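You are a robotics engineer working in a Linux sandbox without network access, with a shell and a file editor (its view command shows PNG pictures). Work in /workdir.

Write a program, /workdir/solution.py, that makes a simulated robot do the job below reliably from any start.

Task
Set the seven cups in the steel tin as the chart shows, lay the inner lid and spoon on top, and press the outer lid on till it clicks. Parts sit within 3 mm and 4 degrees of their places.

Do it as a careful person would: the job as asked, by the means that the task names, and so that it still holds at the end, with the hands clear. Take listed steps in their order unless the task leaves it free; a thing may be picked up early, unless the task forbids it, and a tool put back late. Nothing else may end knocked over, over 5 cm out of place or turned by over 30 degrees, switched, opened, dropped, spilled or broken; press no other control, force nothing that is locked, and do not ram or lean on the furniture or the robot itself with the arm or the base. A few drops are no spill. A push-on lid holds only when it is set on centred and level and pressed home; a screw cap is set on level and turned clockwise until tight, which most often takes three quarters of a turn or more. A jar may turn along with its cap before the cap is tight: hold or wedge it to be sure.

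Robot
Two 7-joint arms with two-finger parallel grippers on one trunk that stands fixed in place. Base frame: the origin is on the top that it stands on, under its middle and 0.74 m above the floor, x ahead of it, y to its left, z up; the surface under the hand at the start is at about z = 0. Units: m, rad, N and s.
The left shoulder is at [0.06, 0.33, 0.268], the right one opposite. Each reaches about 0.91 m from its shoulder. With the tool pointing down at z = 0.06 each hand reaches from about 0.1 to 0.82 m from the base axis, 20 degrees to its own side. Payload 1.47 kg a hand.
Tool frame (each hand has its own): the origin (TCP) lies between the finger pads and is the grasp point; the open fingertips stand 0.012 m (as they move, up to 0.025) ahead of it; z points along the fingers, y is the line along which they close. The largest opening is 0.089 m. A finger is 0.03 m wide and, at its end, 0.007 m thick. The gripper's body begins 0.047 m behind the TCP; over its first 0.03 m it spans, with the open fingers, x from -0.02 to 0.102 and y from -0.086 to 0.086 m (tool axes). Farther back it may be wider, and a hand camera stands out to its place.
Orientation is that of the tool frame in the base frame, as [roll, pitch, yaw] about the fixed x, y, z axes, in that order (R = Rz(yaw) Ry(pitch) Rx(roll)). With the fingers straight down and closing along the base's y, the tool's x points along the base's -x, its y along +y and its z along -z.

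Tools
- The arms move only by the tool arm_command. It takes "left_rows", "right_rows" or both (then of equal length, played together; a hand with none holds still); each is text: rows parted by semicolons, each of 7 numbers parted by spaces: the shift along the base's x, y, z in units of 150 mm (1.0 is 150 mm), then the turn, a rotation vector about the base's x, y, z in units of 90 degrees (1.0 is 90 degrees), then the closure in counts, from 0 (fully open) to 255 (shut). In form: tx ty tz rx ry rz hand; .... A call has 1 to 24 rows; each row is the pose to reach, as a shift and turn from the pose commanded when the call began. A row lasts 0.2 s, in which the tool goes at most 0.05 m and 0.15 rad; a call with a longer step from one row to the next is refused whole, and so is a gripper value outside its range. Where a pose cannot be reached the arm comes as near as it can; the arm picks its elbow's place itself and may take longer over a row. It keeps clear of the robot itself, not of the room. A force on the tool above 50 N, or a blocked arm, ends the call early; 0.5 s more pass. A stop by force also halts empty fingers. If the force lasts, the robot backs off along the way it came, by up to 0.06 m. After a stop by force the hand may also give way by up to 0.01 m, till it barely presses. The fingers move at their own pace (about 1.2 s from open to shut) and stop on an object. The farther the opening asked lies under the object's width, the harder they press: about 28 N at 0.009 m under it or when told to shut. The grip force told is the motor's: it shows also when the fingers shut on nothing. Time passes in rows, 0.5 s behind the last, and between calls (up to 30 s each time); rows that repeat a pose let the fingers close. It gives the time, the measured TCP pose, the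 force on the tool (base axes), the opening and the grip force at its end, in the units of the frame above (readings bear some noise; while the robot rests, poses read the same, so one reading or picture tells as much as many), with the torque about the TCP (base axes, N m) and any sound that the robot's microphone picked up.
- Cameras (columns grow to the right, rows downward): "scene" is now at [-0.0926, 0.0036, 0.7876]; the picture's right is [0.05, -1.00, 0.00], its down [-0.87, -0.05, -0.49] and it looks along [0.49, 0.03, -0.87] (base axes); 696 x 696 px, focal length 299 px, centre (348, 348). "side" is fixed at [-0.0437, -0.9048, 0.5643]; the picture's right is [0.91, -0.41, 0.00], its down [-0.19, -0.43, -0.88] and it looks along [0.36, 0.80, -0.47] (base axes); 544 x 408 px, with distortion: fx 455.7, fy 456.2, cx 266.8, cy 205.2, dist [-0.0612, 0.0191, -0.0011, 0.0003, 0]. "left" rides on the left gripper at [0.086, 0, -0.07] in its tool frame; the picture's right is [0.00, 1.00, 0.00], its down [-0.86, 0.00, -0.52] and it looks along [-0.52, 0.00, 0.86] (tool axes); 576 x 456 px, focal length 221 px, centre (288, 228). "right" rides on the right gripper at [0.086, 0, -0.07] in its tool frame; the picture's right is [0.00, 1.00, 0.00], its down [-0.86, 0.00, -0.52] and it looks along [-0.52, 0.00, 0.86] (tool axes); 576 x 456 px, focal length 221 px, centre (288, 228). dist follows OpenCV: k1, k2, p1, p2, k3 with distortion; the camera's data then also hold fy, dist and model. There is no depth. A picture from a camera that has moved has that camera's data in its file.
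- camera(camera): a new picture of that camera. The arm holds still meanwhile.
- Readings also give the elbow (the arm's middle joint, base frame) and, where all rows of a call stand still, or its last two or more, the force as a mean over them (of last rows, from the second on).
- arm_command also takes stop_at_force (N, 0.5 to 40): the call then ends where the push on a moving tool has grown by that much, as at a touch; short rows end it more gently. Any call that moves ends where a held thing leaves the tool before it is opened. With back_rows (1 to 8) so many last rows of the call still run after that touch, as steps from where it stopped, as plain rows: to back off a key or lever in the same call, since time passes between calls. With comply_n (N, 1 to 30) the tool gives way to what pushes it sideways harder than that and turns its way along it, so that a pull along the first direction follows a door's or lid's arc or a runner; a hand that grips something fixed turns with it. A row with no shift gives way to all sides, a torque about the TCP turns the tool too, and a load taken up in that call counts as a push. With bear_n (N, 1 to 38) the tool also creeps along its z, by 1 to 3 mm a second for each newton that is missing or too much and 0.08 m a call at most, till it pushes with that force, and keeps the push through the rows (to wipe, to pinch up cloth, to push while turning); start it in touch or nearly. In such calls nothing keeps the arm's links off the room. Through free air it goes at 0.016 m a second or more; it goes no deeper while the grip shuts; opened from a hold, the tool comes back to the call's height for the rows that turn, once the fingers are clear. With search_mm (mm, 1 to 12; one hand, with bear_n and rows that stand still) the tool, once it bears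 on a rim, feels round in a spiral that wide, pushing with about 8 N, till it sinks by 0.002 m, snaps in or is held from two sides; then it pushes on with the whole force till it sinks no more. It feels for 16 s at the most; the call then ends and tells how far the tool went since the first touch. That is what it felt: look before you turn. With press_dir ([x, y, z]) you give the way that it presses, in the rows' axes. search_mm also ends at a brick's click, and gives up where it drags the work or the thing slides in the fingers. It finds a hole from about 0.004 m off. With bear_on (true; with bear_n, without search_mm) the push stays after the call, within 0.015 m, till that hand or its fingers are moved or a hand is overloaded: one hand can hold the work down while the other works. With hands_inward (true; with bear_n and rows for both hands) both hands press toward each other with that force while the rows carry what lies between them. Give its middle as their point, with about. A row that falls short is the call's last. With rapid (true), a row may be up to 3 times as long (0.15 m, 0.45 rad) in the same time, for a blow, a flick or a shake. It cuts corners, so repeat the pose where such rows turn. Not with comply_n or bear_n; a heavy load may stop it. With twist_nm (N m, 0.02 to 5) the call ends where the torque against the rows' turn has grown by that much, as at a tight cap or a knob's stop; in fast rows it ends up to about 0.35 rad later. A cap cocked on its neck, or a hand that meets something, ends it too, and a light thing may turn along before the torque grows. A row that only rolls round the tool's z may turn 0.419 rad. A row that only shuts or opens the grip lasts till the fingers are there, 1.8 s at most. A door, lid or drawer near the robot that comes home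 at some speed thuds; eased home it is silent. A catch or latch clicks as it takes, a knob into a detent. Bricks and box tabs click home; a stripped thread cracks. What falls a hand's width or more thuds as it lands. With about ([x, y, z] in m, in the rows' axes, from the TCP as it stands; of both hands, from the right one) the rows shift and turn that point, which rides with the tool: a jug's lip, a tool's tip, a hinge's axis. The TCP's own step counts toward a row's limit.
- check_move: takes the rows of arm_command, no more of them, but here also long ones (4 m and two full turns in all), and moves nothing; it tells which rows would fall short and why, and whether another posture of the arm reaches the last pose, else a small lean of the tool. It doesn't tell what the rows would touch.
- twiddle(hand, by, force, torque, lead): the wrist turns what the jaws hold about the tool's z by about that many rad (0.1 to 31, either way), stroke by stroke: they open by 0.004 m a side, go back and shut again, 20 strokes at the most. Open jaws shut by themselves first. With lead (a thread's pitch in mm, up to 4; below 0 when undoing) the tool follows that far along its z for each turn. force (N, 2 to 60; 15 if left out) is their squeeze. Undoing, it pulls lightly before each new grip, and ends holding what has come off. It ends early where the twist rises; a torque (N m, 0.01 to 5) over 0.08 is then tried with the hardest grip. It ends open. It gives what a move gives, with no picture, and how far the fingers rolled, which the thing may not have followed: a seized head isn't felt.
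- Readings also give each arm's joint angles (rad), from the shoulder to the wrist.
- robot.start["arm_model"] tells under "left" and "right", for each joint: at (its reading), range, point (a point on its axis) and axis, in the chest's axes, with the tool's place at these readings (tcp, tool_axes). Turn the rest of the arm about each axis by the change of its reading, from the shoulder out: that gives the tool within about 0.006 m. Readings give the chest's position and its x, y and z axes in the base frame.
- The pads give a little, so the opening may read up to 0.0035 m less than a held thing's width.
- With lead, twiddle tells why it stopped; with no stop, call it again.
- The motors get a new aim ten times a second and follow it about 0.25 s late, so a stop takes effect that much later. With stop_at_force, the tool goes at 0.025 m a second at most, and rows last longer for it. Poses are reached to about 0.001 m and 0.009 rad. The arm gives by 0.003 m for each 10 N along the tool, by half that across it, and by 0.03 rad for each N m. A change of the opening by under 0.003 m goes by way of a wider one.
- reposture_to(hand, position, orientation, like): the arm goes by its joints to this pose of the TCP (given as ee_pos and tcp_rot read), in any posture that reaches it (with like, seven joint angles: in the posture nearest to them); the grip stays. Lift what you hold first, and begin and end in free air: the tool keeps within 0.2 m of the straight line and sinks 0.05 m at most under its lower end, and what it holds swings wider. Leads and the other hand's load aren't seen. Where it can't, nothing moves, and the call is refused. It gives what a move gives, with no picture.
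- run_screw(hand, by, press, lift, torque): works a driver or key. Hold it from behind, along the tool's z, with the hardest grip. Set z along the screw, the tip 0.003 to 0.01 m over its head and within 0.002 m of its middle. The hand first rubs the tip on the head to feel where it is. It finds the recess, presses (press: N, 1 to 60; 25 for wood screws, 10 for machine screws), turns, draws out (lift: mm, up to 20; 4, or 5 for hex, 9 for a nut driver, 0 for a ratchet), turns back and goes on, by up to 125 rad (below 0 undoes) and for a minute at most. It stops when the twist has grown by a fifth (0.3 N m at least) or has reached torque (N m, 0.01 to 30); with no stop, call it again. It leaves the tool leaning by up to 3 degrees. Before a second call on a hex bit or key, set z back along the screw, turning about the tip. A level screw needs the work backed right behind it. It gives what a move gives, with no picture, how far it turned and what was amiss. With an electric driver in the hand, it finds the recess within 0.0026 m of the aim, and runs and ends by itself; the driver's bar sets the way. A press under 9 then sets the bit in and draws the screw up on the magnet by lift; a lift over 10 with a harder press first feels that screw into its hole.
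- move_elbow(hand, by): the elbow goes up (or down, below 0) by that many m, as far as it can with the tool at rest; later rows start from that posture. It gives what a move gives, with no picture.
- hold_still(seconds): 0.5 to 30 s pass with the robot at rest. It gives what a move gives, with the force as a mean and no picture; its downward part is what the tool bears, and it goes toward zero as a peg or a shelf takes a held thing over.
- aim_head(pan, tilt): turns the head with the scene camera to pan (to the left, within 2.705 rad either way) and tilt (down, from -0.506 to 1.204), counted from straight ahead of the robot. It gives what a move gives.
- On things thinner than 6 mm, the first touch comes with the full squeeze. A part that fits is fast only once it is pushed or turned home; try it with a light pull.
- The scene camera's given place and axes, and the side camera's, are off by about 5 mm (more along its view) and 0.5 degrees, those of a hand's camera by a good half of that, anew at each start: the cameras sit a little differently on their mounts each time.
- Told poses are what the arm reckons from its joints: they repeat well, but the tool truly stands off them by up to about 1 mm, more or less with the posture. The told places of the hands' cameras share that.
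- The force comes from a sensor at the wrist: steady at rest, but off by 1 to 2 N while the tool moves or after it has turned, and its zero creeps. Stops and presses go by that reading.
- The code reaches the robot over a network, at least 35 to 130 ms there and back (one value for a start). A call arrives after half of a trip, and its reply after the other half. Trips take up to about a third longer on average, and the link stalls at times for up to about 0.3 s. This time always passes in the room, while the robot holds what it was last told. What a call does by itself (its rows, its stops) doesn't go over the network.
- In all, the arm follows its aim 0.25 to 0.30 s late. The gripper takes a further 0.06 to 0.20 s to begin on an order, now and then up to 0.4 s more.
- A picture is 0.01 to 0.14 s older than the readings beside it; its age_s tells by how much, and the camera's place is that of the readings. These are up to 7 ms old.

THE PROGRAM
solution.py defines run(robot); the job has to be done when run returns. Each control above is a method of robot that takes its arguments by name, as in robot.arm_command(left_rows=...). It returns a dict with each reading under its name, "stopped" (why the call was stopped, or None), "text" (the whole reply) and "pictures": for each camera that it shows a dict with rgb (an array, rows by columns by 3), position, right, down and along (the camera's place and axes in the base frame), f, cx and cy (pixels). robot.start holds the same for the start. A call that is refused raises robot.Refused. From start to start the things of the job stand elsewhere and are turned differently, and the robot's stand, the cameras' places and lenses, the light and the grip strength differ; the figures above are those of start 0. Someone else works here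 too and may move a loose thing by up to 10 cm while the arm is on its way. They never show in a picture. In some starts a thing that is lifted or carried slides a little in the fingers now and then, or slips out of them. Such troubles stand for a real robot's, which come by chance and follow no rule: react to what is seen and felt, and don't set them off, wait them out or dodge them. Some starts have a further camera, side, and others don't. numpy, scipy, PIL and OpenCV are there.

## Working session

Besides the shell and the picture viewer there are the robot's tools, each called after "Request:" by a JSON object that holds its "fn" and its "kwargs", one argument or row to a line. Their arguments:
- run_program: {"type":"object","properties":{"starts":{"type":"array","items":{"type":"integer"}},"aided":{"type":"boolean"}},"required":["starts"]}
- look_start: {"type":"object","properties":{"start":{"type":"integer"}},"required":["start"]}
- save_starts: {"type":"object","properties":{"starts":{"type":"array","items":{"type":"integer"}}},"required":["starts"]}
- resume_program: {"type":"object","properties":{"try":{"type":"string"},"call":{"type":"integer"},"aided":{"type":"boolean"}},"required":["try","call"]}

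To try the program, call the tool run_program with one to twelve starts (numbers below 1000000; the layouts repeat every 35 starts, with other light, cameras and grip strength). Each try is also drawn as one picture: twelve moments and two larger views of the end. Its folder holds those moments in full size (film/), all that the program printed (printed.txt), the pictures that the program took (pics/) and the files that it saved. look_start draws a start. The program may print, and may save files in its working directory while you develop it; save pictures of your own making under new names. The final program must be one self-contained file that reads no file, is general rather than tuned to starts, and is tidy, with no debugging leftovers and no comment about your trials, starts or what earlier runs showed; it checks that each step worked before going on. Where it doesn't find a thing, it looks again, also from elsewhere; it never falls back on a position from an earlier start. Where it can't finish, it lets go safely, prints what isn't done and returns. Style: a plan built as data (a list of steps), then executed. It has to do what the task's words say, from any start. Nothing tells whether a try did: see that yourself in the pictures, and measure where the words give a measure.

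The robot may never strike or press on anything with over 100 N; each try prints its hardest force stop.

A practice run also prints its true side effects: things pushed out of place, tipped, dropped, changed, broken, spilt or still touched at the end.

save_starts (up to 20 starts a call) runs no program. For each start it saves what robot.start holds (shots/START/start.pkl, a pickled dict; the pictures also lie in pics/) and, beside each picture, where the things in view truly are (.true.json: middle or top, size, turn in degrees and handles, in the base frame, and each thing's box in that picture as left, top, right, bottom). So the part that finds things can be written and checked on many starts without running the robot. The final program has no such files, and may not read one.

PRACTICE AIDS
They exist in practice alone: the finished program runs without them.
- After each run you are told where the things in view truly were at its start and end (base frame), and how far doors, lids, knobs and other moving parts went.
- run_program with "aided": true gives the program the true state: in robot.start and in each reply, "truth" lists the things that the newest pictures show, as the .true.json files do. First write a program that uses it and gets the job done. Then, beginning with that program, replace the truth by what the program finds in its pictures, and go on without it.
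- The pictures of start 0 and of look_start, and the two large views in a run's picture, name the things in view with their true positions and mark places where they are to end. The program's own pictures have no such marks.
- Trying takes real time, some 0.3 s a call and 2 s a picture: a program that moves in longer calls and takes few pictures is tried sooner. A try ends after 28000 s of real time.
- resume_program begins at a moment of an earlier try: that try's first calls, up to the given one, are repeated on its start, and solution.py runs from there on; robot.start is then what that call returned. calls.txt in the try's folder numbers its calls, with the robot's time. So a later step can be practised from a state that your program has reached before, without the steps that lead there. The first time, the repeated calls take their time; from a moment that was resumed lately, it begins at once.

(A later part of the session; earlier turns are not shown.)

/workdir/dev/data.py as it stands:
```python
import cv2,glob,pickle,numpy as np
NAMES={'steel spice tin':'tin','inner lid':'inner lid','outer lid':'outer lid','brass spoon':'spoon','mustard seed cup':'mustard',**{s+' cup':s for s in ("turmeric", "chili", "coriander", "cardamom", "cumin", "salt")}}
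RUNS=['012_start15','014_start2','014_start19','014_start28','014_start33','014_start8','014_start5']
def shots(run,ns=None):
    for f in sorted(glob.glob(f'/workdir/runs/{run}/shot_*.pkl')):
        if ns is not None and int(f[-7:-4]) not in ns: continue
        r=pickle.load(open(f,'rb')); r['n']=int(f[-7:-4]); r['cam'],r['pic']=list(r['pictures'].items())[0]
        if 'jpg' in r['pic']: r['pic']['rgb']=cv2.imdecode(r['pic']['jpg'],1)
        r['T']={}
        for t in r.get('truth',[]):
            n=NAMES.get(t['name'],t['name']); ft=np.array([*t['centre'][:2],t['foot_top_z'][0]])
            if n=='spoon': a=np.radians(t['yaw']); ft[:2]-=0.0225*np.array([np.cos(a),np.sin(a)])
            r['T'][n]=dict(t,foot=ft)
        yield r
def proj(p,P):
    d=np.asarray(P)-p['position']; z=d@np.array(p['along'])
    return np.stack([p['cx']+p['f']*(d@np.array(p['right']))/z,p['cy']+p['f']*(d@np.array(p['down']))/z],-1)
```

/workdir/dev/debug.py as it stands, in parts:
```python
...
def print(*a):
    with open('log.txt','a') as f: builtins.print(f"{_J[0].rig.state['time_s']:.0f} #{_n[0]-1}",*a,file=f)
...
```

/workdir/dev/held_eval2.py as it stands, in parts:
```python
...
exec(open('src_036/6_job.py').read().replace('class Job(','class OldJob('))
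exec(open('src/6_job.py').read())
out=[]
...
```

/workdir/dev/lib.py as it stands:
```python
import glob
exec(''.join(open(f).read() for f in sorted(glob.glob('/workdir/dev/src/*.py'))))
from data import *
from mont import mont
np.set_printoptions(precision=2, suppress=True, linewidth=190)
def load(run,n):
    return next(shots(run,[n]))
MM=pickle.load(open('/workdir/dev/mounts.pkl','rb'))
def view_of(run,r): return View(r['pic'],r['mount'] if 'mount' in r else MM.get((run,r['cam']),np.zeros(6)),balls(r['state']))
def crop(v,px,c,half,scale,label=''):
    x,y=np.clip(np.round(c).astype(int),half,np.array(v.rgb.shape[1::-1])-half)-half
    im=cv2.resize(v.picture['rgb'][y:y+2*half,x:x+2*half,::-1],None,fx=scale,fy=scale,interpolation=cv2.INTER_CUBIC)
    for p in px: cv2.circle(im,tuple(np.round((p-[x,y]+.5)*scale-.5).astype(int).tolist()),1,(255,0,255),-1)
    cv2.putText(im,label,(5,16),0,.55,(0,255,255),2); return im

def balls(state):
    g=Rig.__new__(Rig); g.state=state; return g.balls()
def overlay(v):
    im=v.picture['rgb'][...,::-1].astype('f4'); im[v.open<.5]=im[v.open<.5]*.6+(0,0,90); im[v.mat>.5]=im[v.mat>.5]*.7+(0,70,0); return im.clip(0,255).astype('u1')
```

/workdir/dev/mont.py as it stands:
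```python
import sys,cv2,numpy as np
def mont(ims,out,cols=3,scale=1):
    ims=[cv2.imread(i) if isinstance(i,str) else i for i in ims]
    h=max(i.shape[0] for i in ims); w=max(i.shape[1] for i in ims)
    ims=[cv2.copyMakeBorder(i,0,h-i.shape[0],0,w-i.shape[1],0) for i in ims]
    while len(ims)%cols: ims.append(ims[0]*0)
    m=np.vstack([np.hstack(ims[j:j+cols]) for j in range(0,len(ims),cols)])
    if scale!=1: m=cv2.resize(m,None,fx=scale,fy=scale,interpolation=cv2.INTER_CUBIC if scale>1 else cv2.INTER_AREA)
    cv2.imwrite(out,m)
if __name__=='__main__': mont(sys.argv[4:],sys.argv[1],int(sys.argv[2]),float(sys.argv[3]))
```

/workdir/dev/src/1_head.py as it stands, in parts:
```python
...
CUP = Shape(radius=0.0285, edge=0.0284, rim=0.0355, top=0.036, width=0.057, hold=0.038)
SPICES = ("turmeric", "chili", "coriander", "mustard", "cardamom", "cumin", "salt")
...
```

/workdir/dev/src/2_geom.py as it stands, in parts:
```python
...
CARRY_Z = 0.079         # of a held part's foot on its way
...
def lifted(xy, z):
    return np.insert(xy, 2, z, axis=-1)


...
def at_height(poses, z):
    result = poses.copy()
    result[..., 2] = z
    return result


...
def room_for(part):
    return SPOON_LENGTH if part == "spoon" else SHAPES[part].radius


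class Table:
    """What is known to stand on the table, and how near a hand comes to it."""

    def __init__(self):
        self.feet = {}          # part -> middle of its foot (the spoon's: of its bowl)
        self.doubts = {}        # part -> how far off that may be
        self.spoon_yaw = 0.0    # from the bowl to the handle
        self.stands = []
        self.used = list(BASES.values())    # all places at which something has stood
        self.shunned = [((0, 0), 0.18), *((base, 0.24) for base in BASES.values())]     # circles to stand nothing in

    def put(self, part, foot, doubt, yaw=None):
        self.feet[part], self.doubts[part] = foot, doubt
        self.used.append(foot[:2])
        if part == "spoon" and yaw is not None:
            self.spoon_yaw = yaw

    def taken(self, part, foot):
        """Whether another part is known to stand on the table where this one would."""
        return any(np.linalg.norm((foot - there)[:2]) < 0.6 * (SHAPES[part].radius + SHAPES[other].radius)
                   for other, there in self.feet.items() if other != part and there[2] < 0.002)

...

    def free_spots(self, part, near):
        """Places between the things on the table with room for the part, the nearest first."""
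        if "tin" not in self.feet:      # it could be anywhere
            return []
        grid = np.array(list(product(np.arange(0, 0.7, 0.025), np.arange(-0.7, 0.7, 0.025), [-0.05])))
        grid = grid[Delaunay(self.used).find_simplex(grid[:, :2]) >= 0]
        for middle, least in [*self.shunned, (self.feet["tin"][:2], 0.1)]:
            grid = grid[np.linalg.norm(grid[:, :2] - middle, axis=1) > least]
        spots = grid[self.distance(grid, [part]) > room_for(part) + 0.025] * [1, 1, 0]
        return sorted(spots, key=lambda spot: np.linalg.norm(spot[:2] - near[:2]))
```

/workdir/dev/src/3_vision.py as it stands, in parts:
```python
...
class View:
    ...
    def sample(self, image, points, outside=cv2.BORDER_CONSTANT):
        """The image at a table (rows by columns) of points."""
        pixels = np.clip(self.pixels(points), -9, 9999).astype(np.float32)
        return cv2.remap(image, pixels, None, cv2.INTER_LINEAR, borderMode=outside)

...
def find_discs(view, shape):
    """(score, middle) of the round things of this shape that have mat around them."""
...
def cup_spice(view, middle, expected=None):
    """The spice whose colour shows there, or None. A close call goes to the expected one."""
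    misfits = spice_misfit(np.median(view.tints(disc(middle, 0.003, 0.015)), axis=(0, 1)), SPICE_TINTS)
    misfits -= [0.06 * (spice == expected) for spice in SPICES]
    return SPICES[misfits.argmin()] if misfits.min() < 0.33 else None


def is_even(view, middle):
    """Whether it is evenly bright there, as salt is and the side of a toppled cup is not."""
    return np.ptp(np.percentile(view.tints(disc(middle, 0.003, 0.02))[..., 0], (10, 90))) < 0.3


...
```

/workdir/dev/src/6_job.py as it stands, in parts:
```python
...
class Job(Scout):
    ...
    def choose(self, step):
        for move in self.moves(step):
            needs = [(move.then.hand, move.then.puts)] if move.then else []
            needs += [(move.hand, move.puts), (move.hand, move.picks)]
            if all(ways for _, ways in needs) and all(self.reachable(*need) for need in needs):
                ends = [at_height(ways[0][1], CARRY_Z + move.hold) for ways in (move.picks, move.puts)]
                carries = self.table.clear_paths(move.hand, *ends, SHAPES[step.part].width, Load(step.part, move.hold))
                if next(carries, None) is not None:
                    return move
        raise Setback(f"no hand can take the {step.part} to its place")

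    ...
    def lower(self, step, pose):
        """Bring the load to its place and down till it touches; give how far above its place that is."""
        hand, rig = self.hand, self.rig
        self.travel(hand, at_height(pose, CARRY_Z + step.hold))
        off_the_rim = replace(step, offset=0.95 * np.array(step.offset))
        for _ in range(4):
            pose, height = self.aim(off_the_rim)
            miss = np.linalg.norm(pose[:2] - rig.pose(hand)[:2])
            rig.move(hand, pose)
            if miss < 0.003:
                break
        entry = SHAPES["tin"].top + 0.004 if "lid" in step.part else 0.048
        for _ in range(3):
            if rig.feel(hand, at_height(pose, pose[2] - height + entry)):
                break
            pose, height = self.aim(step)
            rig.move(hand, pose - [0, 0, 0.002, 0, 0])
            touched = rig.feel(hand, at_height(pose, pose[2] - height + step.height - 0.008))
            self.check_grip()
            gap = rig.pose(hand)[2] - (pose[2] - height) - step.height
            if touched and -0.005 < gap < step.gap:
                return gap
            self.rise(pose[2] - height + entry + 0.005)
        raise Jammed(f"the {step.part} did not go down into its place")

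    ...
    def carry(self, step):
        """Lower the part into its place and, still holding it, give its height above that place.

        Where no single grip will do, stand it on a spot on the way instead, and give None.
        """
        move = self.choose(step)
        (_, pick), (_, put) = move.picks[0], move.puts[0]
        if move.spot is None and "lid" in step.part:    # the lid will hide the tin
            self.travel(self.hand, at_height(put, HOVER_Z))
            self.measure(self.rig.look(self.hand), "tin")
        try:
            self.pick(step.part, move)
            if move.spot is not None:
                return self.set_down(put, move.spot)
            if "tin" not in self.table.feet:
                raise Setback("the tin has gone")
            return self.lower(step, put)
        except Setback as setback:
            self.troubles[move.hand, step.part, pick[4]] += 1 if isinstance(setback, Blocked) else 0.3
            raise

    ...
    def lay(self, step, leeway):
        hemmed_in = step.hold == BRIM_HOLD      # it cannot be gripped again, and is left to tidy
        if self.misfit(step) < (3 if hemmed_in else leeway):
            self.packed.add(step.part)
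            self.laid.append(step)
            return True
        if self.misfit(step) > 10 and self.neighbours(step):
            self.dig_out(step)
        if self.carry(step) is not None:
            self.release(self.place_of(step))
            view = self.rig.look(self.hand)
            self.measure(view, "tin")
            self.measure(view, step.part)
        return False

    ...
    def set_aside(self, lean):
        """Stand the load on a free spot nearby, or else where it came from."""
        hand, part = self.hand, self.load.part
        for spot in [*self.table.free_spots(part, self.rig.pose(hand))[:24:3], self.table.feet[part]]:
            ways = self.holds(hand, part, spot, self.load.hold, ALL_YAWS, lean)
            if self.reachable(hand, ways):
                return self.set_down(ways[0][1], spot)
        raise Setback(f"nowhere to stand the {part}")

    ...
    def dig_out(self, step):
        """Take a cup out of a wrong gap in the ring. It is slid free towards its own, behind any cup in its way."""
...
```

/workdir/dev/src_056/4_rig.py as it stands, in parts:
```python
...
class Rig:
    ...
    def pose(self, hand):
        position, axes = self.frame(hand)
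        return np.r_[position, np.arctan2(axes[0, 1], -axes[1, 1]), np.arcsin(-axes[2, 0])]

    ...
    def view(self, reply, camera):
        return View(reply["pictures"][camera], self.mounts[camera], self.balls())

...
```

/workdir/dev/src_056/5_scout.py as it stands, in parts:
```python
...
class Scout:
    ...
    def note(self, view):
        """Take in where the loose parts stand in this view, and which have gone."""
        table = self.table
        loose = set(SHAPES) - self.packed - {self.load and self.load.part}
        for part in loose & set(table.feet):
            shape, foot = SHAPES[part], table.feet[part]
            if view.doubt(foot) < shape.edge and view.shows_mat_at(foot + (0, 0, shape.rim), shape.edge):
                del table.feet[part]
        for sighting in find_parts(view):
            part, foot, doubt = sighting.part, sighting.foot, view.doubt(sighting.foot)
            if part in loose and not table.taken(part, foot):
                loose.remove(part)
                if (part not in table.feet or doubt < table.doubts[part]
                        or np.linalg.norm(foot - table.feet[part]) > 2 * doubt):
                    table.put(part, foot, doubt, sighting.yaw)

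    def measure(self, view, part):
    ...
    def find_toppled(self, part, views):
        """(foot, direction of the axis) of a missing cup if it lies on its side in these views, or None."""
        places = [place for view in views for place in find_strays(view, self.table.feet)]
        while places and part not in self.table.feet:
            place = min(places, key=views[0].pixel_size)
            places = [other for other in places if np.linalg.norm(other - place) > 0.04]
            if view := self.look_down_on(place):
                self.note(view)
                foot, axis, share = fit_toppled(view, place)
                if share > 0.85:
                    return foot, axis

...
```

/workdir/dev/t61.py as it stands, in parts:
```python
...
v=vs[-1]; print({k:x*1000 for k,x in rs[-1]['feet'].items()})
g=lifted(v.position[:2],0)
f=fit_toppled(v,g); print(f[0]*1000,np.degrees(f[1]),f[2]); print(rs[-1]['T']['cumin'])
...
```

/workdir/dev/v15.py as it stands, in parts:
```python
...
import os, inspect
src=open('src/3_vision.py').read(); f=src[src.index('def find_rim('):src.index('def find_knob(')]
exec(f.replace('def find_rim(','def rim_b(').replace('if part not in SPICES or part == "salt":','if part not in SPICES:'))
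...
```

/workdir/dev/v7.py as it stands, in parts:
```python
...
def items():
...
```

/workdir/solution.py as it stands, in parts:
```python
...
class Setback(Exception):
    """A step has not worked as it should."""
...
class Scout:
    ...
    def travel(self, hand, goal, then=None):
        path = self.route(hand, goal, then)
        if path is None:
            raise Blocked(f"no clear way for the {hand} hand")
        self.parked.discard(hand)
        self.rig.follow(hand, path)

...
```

View /workdir/view/a.png

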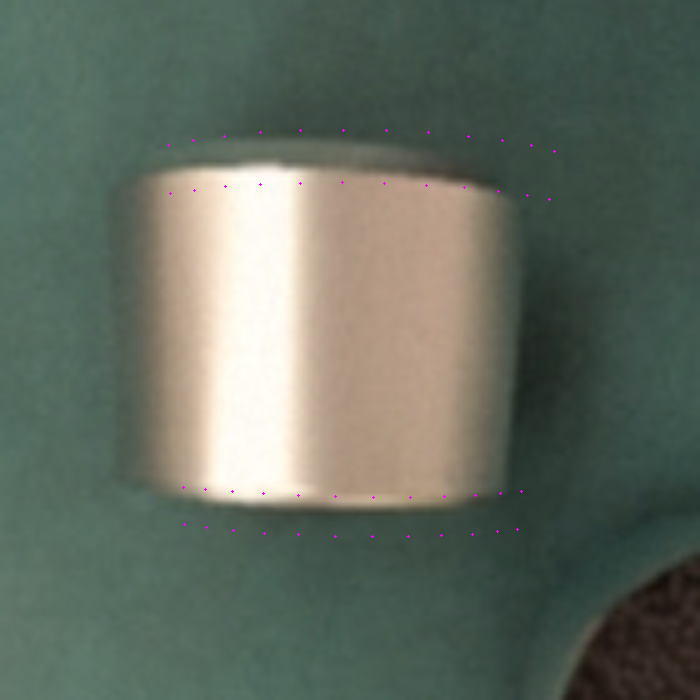

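```bash
cd /workdir/dev; cat > t62.py <<'E'
from lib import *
import re,os
def ft(view, guess,img,scale):
    angles, steps = np.linspace(-0.9, 0.9, 12), np.arange(-0.024, 0.024, 0.002)
    arc = CUP.radius * np.c_[0 * angles, np.sin(angles), 1 + np.cos(angles)]
    tries = np.array(list(product(steps, steps, np.radians(np.arange(0, 180, 5)))))
    feet = guess + lifted(tries[:, :2], 0)
    turns = Rotation.from_euler("z", tries[:, 2:]).as_matrix().swapaxes(1, 2)
    inside, outside = (view.sample(img, feet[:, None] + np.vstack([arc + shift, arc - shift]) @ turns)
                       for shift in ((0.0155, 0, 0), (0.02, 0, 0)))
    votes = np.tanh((inside - outside) / scale)
    best = votes.sum(1).argmax()
    return feet[best], tries[best, 2], (votes[best] > np.tanh(12/scale)).mean()
neg=0
for f in sorted(glob.glob('../runs/0[45]*/log.txt')):
    run=f.split('/')[2]
    ns={int(m[1]) for m in re.finditer(r'#(\d+) MOVED (?:turm|chil|cori|must|card|cumi|salt).* (?:8[5-9]|9[0-5])\n',open(f).read())}
    for n in sorted(ns):
        if not os.path.exists(f'../runs/{run}/shot_{n:03d}.pkl'): continue
        r=load(run,n)
        if r['cam']=='scene' or r['load']: continue
        pos=np.array(r['pic']['position'])
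        if abs(pos[2]-.209)>.01: continue
        for p in SPICES:
            t=r['T'].get(p)
            if not t or t['centre'][2]>.031 or np.linalg.norm(np.array(t['centre'][:2])-pos[:2])>.025: continue
            if 'tin' in r['T'] and np.linalg.norm(np.array(t['centre'][:2])-r['T']['tin']['centre'][:2])<.1: continue
            v=view_of(run,r); out=[]
            for img,sc in ((v.rgb.min(2),60),(v.rgb[...,0].copy(),60),(v.rgb[...,0].copy(),30)):
                a=ft(v,lifted(pos[:2],0),img,sc); out.append(f"{np.linalg.norm(a[0][:2]-t['centre'][:2])*1000:.1f}mm {np.degrees(a[1]):.0f} {a[2]:.2f}")
            print(run,n,p,t['tilt'],t['yaw'],' | '.join(out))
E
timeout 280 ./py t62.py
```

```text
041_start225 34 turmeric 89 131.0 2.4mm 40 1.00 | 2.4mm 40 1.00 | 2.4mm 40 1.00
041_start226 24 cardamom 89 130.0 1.1mm 40 1.00 | 1.1mm 40 1.00 | 1.1mm 40 1.00
042_start225 34 turmeric 89 -147.0 4.0mm 125 0.96 | 4.0mm 125 0.96 | 2.0mm 125 1.00
042_start227 24 coriander 89 112.0 2.8mm 20 0.92 | 2.8mm 20 0.92 | 2.8mm 20 0.92
043_start228 28 coriander 89 -121.0 1.9mm 150 1.00 | 1.9mm 150 1.00 | 1.9mm 150 1.00
043_start228 39 cumin 89 39.0 1.6mm 150 0.88 | 1.6mm 150 0.88 | 1.6mm 150 0.88
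043_start228 40 cumin 89 39.0 1.6mm 150 0.88 | 1.6mm 150 0.88 | 1.3mm 155 0.92
043_start228 46 cumin 89 39.0 0.5mm 150 0.83 | 0.5mm 150 0.83 | 0.5mm 150 0.83
043_start228 47 cumin 89 39.0 0.5mm 150 0.83 | 0.5mm 150 0.83 | 0.5mm 150 0.83
043_start228 53 cumin 89 39.0 1.5mm 150 0.96 | 1.5mm 150 0.96 | 1.5mm 150 0.96
043_start229 24 chili 89 35.0 2.2mm 125 0.92 | 2.2mm 125 0.92 | 1.4mm 125 1.00
043_start229 35 mustard 89 -132.0 1.1mm 155 0.96 | 1.1mm 155 1.00 | 1.1mm 155 1.00
043_start229 46 salt 89 -67.0 0.8mm 25 0.92 | 0.8mm 25 0.92 | 0.8mm 25 0.92
043_start230 24 cardamom 89 -144.0 2.7mm 125 0.96 | 2.7mm 125 0.96 | 2.7mm 125 0.96
043_start230 35 turmeric 89 -123.0 4.3mm 20 0.83 | 4.3mm 20 0.83 | 2.3mm 20 0.88
043_start230 50 cumin 89 -136.0 1.5mm 135 0.96 | 1.5mm 135 0.96 | 1.5mm 135 0.96
043_start230 61 salt 89 136.0 2.5mm 45 0.88 | 2.5mm 45 0.88 | 2.5mm 45 0.88
043_start231 31 chili 89 49.0 0.6mm 140 0.92 | 0.6mm 140 0.92 | 0.6mm 140 0.92
058_start277 61 cumin 89 -32.0 2.9mm 60 0.92 | 0.5mm 60 0.83 | 2.9mm 60 0.92
058_start278 75 mustard 89 10.0 1.1mm 100 1.00 | 1.1mm 100 1.00 | 1.1mm 100 1.00
058_start278 153 coriander 89 -149.0 4.1mm 120 0.88 | 1.5mm 120 0.96 | 1.5mm 120 0.96
058_start281 51 cumin 89 7.0 1.1mm 100 0.88 | 1.1mm 100 0.96 | 1.1mm 100 0.96
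058_start282 52 cumin 89 -105.0 1.6mm 165 0.92 | 1.4mm 165 0.88 | 1.6mm 165 0.92
058_start282 82 mustard 89 -150.0 2.1mm 120 1.00 | 2.1mm 120 1.00 | 2.1mm 120 1.00
058_start283 69 mustard 89 -172.0 1.6mm 95 0.92 | 1.6mm 95 0.92 | 1.6mm 95 0.92
058_start283 141 coriander 89 -91.0 1.2mm 0 0.96 | 1.2mm 0 0.96 | 1.2mm 0 0.96
058_start283 142 coriander 89 -91.0 1.2mm 0 0.96 | 1.2mm 0 0.96 | 1.2mm 0 0.96
058_start283 148 coriander 89 -91.0 0.3mm 0 0.96 | 0.3mm 0 0.96 | 0.3mm 0 0.96
058_start283 149 coriander 89 -91.0 0.4mm 0 0.96 | 0.4mm 0 0.96 | 0.4mm 0 0.96
058_start283 155 coriander 89 -91.0 1.4mm 0 0.96 | 1.4mm 0 0.96 | 1.6mm 0 0.96
058_start284 62 coriander 0 -52.0 41.4mm 130 0.58 | 1.8mm 165 0.83 | 2.8mm 0 0.88
058_start284 70 mustard 89 -135.0 2.1mm 135 1.00 | 2.1mm 135 1.00 | 2.1mm 135 1.00
```

```bash
cd /workdir/dev; nproc; cat > t63.py <<'E'
from lib import *
import re,os,random
from multiprocessing import Pool
fs=sorted(glob.glob('../runs/0[45]*/shot_*.pkl')); random.seed(1); random.shuffle(fs); fs=fs[:2400]
def one(f):
    cv2.setNumThreads(1)
    run=f.split('/')[2]; n=int(f[-7:-4]); r=load(run,n); v=view_of(run,r); out=[]
    if not r['T']: return out
    for score,m in find_discs(v,CUP):
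        s=cup_spice(v,m)
        if s and (s!='salt' or is_even(v,m)):
            if s in r['packed'] or (r['load'] and r['load'][0]==s): continue
            t=r['T'].get(s); ok=t is not None and np.linalg.norm(m[:2]-t['centre'][:2])<.03
            if t is None and s in r['feet']: ok=np.linalg.norm(m[:2]-r['feet'][s][:2])<.03
            near=min([np.linalg.norm(m[:2]-t['centre'][:2]) for k,t in r['T'].items()])
            out.append((s,float(score),bool(ok),run,n,near))
    return out
with Pool(os.cpu_count()) as p: res=sum(p.map(one,fs,20),[])
for s in SPICES:
    T=np.array([x[1] for x in res if x[0]==s and x[2]]); F=[x for x in res if x[0]==s and not x[2]]
    print(s,len(T),np.percentile(T,(2,5,10,25,50)),'false',len(F),[(round(x[1],2),x[3],x[4],round(float(x[5]),2)) for x in sorted(F,key=lambda x:-x[1])[:8]])
E
OMP_NUM_THREADS=1 timeout 400 ./py t63.py
```

```text
2
turmeric 327 [0.62 0.68 0.74 0.8  0.85] false 0 []
chili 420 [0.65 0.67 0.7  0.78 0.9 ] false 0 []
coriander 846 [0.63 0.64 0.71 0.84 0.91] false 0 []
mustard 704 [0.64 0.69 0.72 0.82 0.9 ] false 5 [(0.66, '055_start275', 75, 0.09), (0.66, '044_start1004', 10, 0.01), (0.65, '045_start238', 68, 0.06), (0.64, '041_start225', 26, 0.07), (0.64, '058_start281', 28, 0.15)]
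cardamom 715 [0.65 0.7  0.8  0.92 0.94] false 0 []
cumin 583 [0.63 0.72 0.79 0.89 0.94] false 3 [(0.86, '058_start283', 22, 0.0), (0.79, '043_start230', 39, 0.0), (0.6, '050_start243', 23, 0.01)]
salt 500 [0.65 0.7  0.8  0.89 0.93] false 18 [(0.87, '043_start230', 45, 0.01), (0.79, '042_start226', 24, 0.0), (0.78, '042_start227', 22, 0.01), (0.77, '043_start228', 33, 0.0), (0.71, '043_start229', 33, 0.01), (0.68, '043_start229', 18, 0.01), (0.68, '042_start225', 31, 0.01), (0.68, '042_start226', 21, 0.01)]
```

```bash
cd /workdir/dev; python3 - <<'E'
import re
def sub(f,a,b):
    s=open(f).read(); assert s.count(a)==1,(f,a,s.count(a)); open(f,'w').write(s.replace(a,b))
sub('src/5_scout.py','''            if part in loose and not table.taken(part, foot):
                loose.remove(part)
                if (part not in table.feet or doubt < table.doubts[part]
                        or np.linalg.norm(foot - table.feet[part]) > 2 * doubt):
                    table.put(part, foot, doubt, sighting.yaw)
''','''            shift = np.linalg.norm(foot - table.feet.get(part, foot))
            unlikely = part in SPICES and shift > 0.15 and sighting.score < 0.75
            if part in loose and not unlikely and not table.taken(part, foot):
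                loose.remove(part)
                if part not in table.feet or doubt < table.doubts[part] or shift > 2 * doubt:
                    table.put(part, foot, doubt, sighting.yaw)
''')
sub('src/5_scout.py','''                if share > 0.85:
                    return foot, axis''','''                if share > 0.75 and part not in self.table.feet:
                    return foot, axis''')
sub('src/3_vision.py','''                       for shift in ((0.0155, 0, 0), (0.02, 0, 0)))
    votes = np.tanh((inside - outside) / 60)
    best = votes.sum(1).argmax()
    return feet[best], tries[best, 2], (votes[best] > 0.2).mean()''','''                       for shift in ((0.0155, 0, 0), (0.02, 0, 0)))
    votes = np.tanh((inside - outside) / 30)
    best = votes.sum(1).argmax()
    return feet[best], tries[best, 2], (votes[best] > 0.38).mean()''')
sub('src/6_job.py','''        raise Setback(f"no hand can take the {step.part} to its place")''','''        del self.table.feet[step.part]      # it is looked for anew
        raise Setback(f"no hand can take the {step.part} to its place")''')
sub('src/2_geom.py','''    def free_spots(self, part, near):
        """Places between the things on the table with room for the part, the nearest first."""''','''    def free_spots(self, part, near, margin=0.025):
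        """Places between the things on the table with room for the part, the nearest first."""''')
sub('src/2_geom.py','room_for(part) + 0.025]','room_for(part) + margin]')
sub('src/6_job.py','''        for spot in [*self.table.free_spots(part, self.rig.pose(hand))[:24:3], self.table.feet[part]]:
''','''        roomy, narrow = (self.table.free_spots(part, self.rig.pose(hand), margin) for margin in (0.05, 0.025))
        for spot in [*roomy[:6:3], *narrow[:24:3], self.table.feet[part]]:
''')
E
sed -i 's/for img,sc in .*/for img,sc in ((v.rgb.min(2),30),):/' t62.py; timeout 200 ./py t62.py | awk '{print $4,$6,$8}' | tr '\n' ';'; cat src/4_rig.py; cat src/*.py > ../solution.py; awk 'length>120' ../solution.py
```

```text
89 2.4mm 1.00;89 1.1mm 1.00;89 4.0mm 0.96;89 2.8mm 0.92;89 1.9mm 1.00;89 1.6mm 0.88;89 1.3mm 0.92;89 0.5mm 0.83;89 0.5mm 0.83;89 1.5mm 0.96;89 2.2mm 0.92;89 1.1mm 0.96;89 0.8mm 0.92;89 2.7mm 0.96;89 2.3mm 0.88;89 1.5mm 0.96;89 2.5mm 0.88;89 0.6mm 0.92;89 2.9mm 0.92;89 1.1mm 1.00;89 1.5mm 0.96;89 1.1mm 0.88;89 1.6mm 0.92;89 2.1mm 1.00;89 1.6mm 0.92;89 1.2mm 0.96;89 1.2mm 0.96;89 0.3mm 0.96;89 0.4mm 0.96;89 1.6mm 0.96;0 41.4mm 0.58;89 2.1mm 1.00;
# ---------------------------------------------------------------- the robot

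class Rig:
    """The arms and cameras, commanded in poses."""

    def __init__(self, robot):
        self.robot = robot
        self.state = robot.start
        self.opening = dict.fromkeys(BASES, WIDE_OPEN)
        self.mounts = dict.fromkeys(("scene", *BASES), np.zeros(6))

    def call(self, control, **arguments):
        try:
            self.state = control(**arguments)
        except self.robot.Refused as refusal:
            raise Blocked(str(refusal)) from None

    def frame(self, hand):
        axes = Rotation.from_euler("xyz", self.state[f"{hand}_tcp_rot"]).as_matrix()
        return np.array(self.state[f"{hand}_ee_pos"]), axes

    def pose(self, hand):
        position, axes = self.frame(hand)
        return np.r_[position, np.arctan2(axes[0, 1], -axes[1, 1]), np.arcsin(-axes[2, 0])]

    def width(self, hand):
        return self.state[f"{hand}_gripper_width"]

    def rows(self, hand, path):
        position, axes = self.frame(hand)
        turns = Rotation.from_matrix(tool_axes(path) @ axes.T).as_rotvec()
        for k in range(1, len(turns)):
            if np.linalg.norm(turns[k] - turns[k - 1]) > np.pi:
                turns[k] *= 1 - 2 * np.pi / np.linalg.norm(turns[k])
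        closure = round(255 * (1 - self.opening[hand] / WIDE_OPEN))
        rows = np.c_[(path[:, :3] - position) / 0.15, turns / (np.pi / 2)]
        text = "; ".join(" ".join(f"{v:.5f}" for v in row) + f" {closure}" for row in rows)
        return {f"{hand}_rows": text}

    def can_follow(self, hand, path, then=None):
        rows = path[np.unique(np.linspace(0, len(path) - 1, 22).round().astype(int))]
        if then is not None:
            rows = np.vstack([rows, then, path[-1]])
        try:
            return "fall short" not in self.robot.check_move(**self.rows(hand, rows))["text"]
        except self.robot.Refused:
            return False

    def command(self, hand, path, **options):
        """Play the path; give the reason if it was stopped."""
        for first in range(0, len(path), 24):
            self.call(self.robot.arm_command, **self.rows(hand, path[first:first + 24]), **options)
            if self.state["stopped"] or self.miss(hand, path[:first + 24][-1]) > 0.02:
                break
        return self.state["stopped"]

    def miss(self, hand, pose):
        return np.linalg.norm(self.pose(hand)[:3] - pose[:3])

    def follow(self, hand, path):
        stopped = self.command(hand, path)
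        if not stopped and 0.005 < self.miss(hand, path[-1]) < 0.02:
            stopped = self.command(hand, line(self.pose(hand), path[-1], 0.01))
        if stopped:
            raise Setback(stopped)
        if self.miss(hand, path[-1]) > 0.005:
            raise Blocked(f"the {hand} hand fell short")

    def move(self, hand, goal, pace=0.025):
        self.follow(hand, line(self.pose(hand), goal, pace))

    def feel(self, hand, goal):
        """Go slowly towards the goal; tell whether a touch ended the move."""
        touched = bool(self.command(hand, line(self.pose(hand), goal, 0.003), stop_at_force=3))
        if not touched and self.miss(hand, goal) > 0.005:
            raise Blocked(f"the {hand} hand fell short")
        return touched

    def stay(self, hand, rows=1, **options):
        still = f"0 0 0 0 0 0 {round(255 * (1 - self.opening[hand] / WIDE_OPEN))}"
        self.call(self.robot.arm_command, **{f"{hand}_rows": "; ".join([still] * rows)}, **options)

    def set_opening(self, hand, opening):
        self.opening[hand] = opening
        self.stay(hand)

    def untwist(self, hand, pose):
        """Go to a nearby pose by the joints, into the easy posture. An arm that is stopped goes back."""
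        start = self.pose(hand), self.state[f"{hand}_joint angles"]
        for goal, joints in ((pose, easy_posture(hand, pose)), start):
            orientation = Rotation.from_matrix(tool_axes(goal)).as_euler("xyz")
            self.call(self.robot.reposture_to, hand=hand, position=goal[:3].tolist(),
                      orientation=orientation.tolist(), like=[float(angle) for angle in joints])
            if not self.state["stopped"]:
                return
        raise Setback(self.state["stopped"])

    def balls(self):
        """Middles and radii of balls that cover the robot, to tell what it hides from a camera."""
        links = [((0, 0, 0.03), (0, 0, 0.1), 0.05), ((0.035, 0, 0.12), (-0.09, 0, 0.3), 0.035)]
        hands = []
        for hand, base in BASES.items():
            position, axes = self.frame(hand)
            joints = [lifted(base, SHOULDER_Z), self.state[f"{hand}_elbow"], position - HAND * axes[:, 2]]
            plugs = lifted(base - (0.085, 0), 0.03)
            links += [(lifted(base, 0.03), plugs, 0.03), (lifted(base, 0.04), joints[0], 0.055),
                      (*joints[:2], 0.07), (*joints[1:], 0.07)]
            hands.append(hand_at(self.pose(hand), self.width(hand)))
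        arms = [(np.linspace(a, b, 12), np.full(12, radius)) for a, b, radius in links]
        return [np.concatenate(parts) for parts in zip(*arms, *hands)]

    def view(self, reply, camera):
        return View(reply["pictures"][camera], self.mounts[camera], self.balls())

    def look(self, camera):
        self.call(self.robot.hold_still, seconds=0.5)
        return self.view(self.robot.camera(camera=camera), camera)
```

```bash
cd /workdir/dev; python3 - <<'E'
def sub(f,a,b):
    s=open(f).read(); assert s.count(a)==1,(f,a,s.count(a)); open(f,'w').write(s.replace(a,b))
sub('src/6_job.py','''            self.dig_out(step)
        if self.carry(step) is not None:''','''            self.dig_out(step)
        elif self.carry(step) is not None:''')
sub('src/2_geom.py','''class Table:
''','''class Places(dict):
    """Where the parts stand. It is a setback to need one that has gone."""

    def __missing__(self, part):
        raise Setback(f"the {part} has gone")


class Table:
''')
sub('src/2_geom.py','''        self.feet = {}          # part''','''        self.feet = Places()    # part''')
sub('src/6_job.py','''            if "tin" not in self.table.feet:
                raise Setback("the tin has gone")
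            return self.lower(step, put)''','''            return self.lower(step, put)''')
sub('src/6_job.py','''        self.travel(hand, at_height(pose, CARRY_Z + step.hold))
        off_the_rim''','''        if "tin" not in self.table.feet:
            raise Setback("the tin has gone")
        self.travel(hand, at_height(pose, CARRY_Z + step.hold))
        off_the_rim''')
E
cat src/*.py > ../solution.py; awk 'length>120' ../solution.py; ./py -m pyflakes ../solution.py 2>&1 | head; ./py -c "import ast;ast.parse(open('../solution.py').read())"; cp ../solution.py final_059.py; cp -r src src_059; cat score.py
```

```text
python3.13: No module named pyflakes
import sys,numpy as np
# start | tin | turmeric chili coriander mustard cardamom cumin salt | inner | spoon | outer | spoon yaw   (mm)
names='turmeric chili coriander mustard cardamom cumin salt inner spoon outer'.split()
for l in sys.stdin:
    if not l.strip(): continue
    w=l.split(); v=np.array(w[1:],float); up=np.radians(v[23]) if len(v)>23 else 0
    u=lambda a:np.array([np.cos(a+up),np.sin(a+up)])
    want=[np.zeros(2),*[59.5*u(-k*np.pi/3) for k in range(6)],np.zeros(2),-48.5*u(0),np.zeros(2)]
    e=np.linalg.norm(v[2:22].reshape(10,2)-v[:2]-want,axis=1)
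    print(w[0],'worst %.1f mm (%s)'%(np.nanmax(e),names[np.nanargmax(e)]),'spoon turn off',v[22]+90-np.degrees(up))
```

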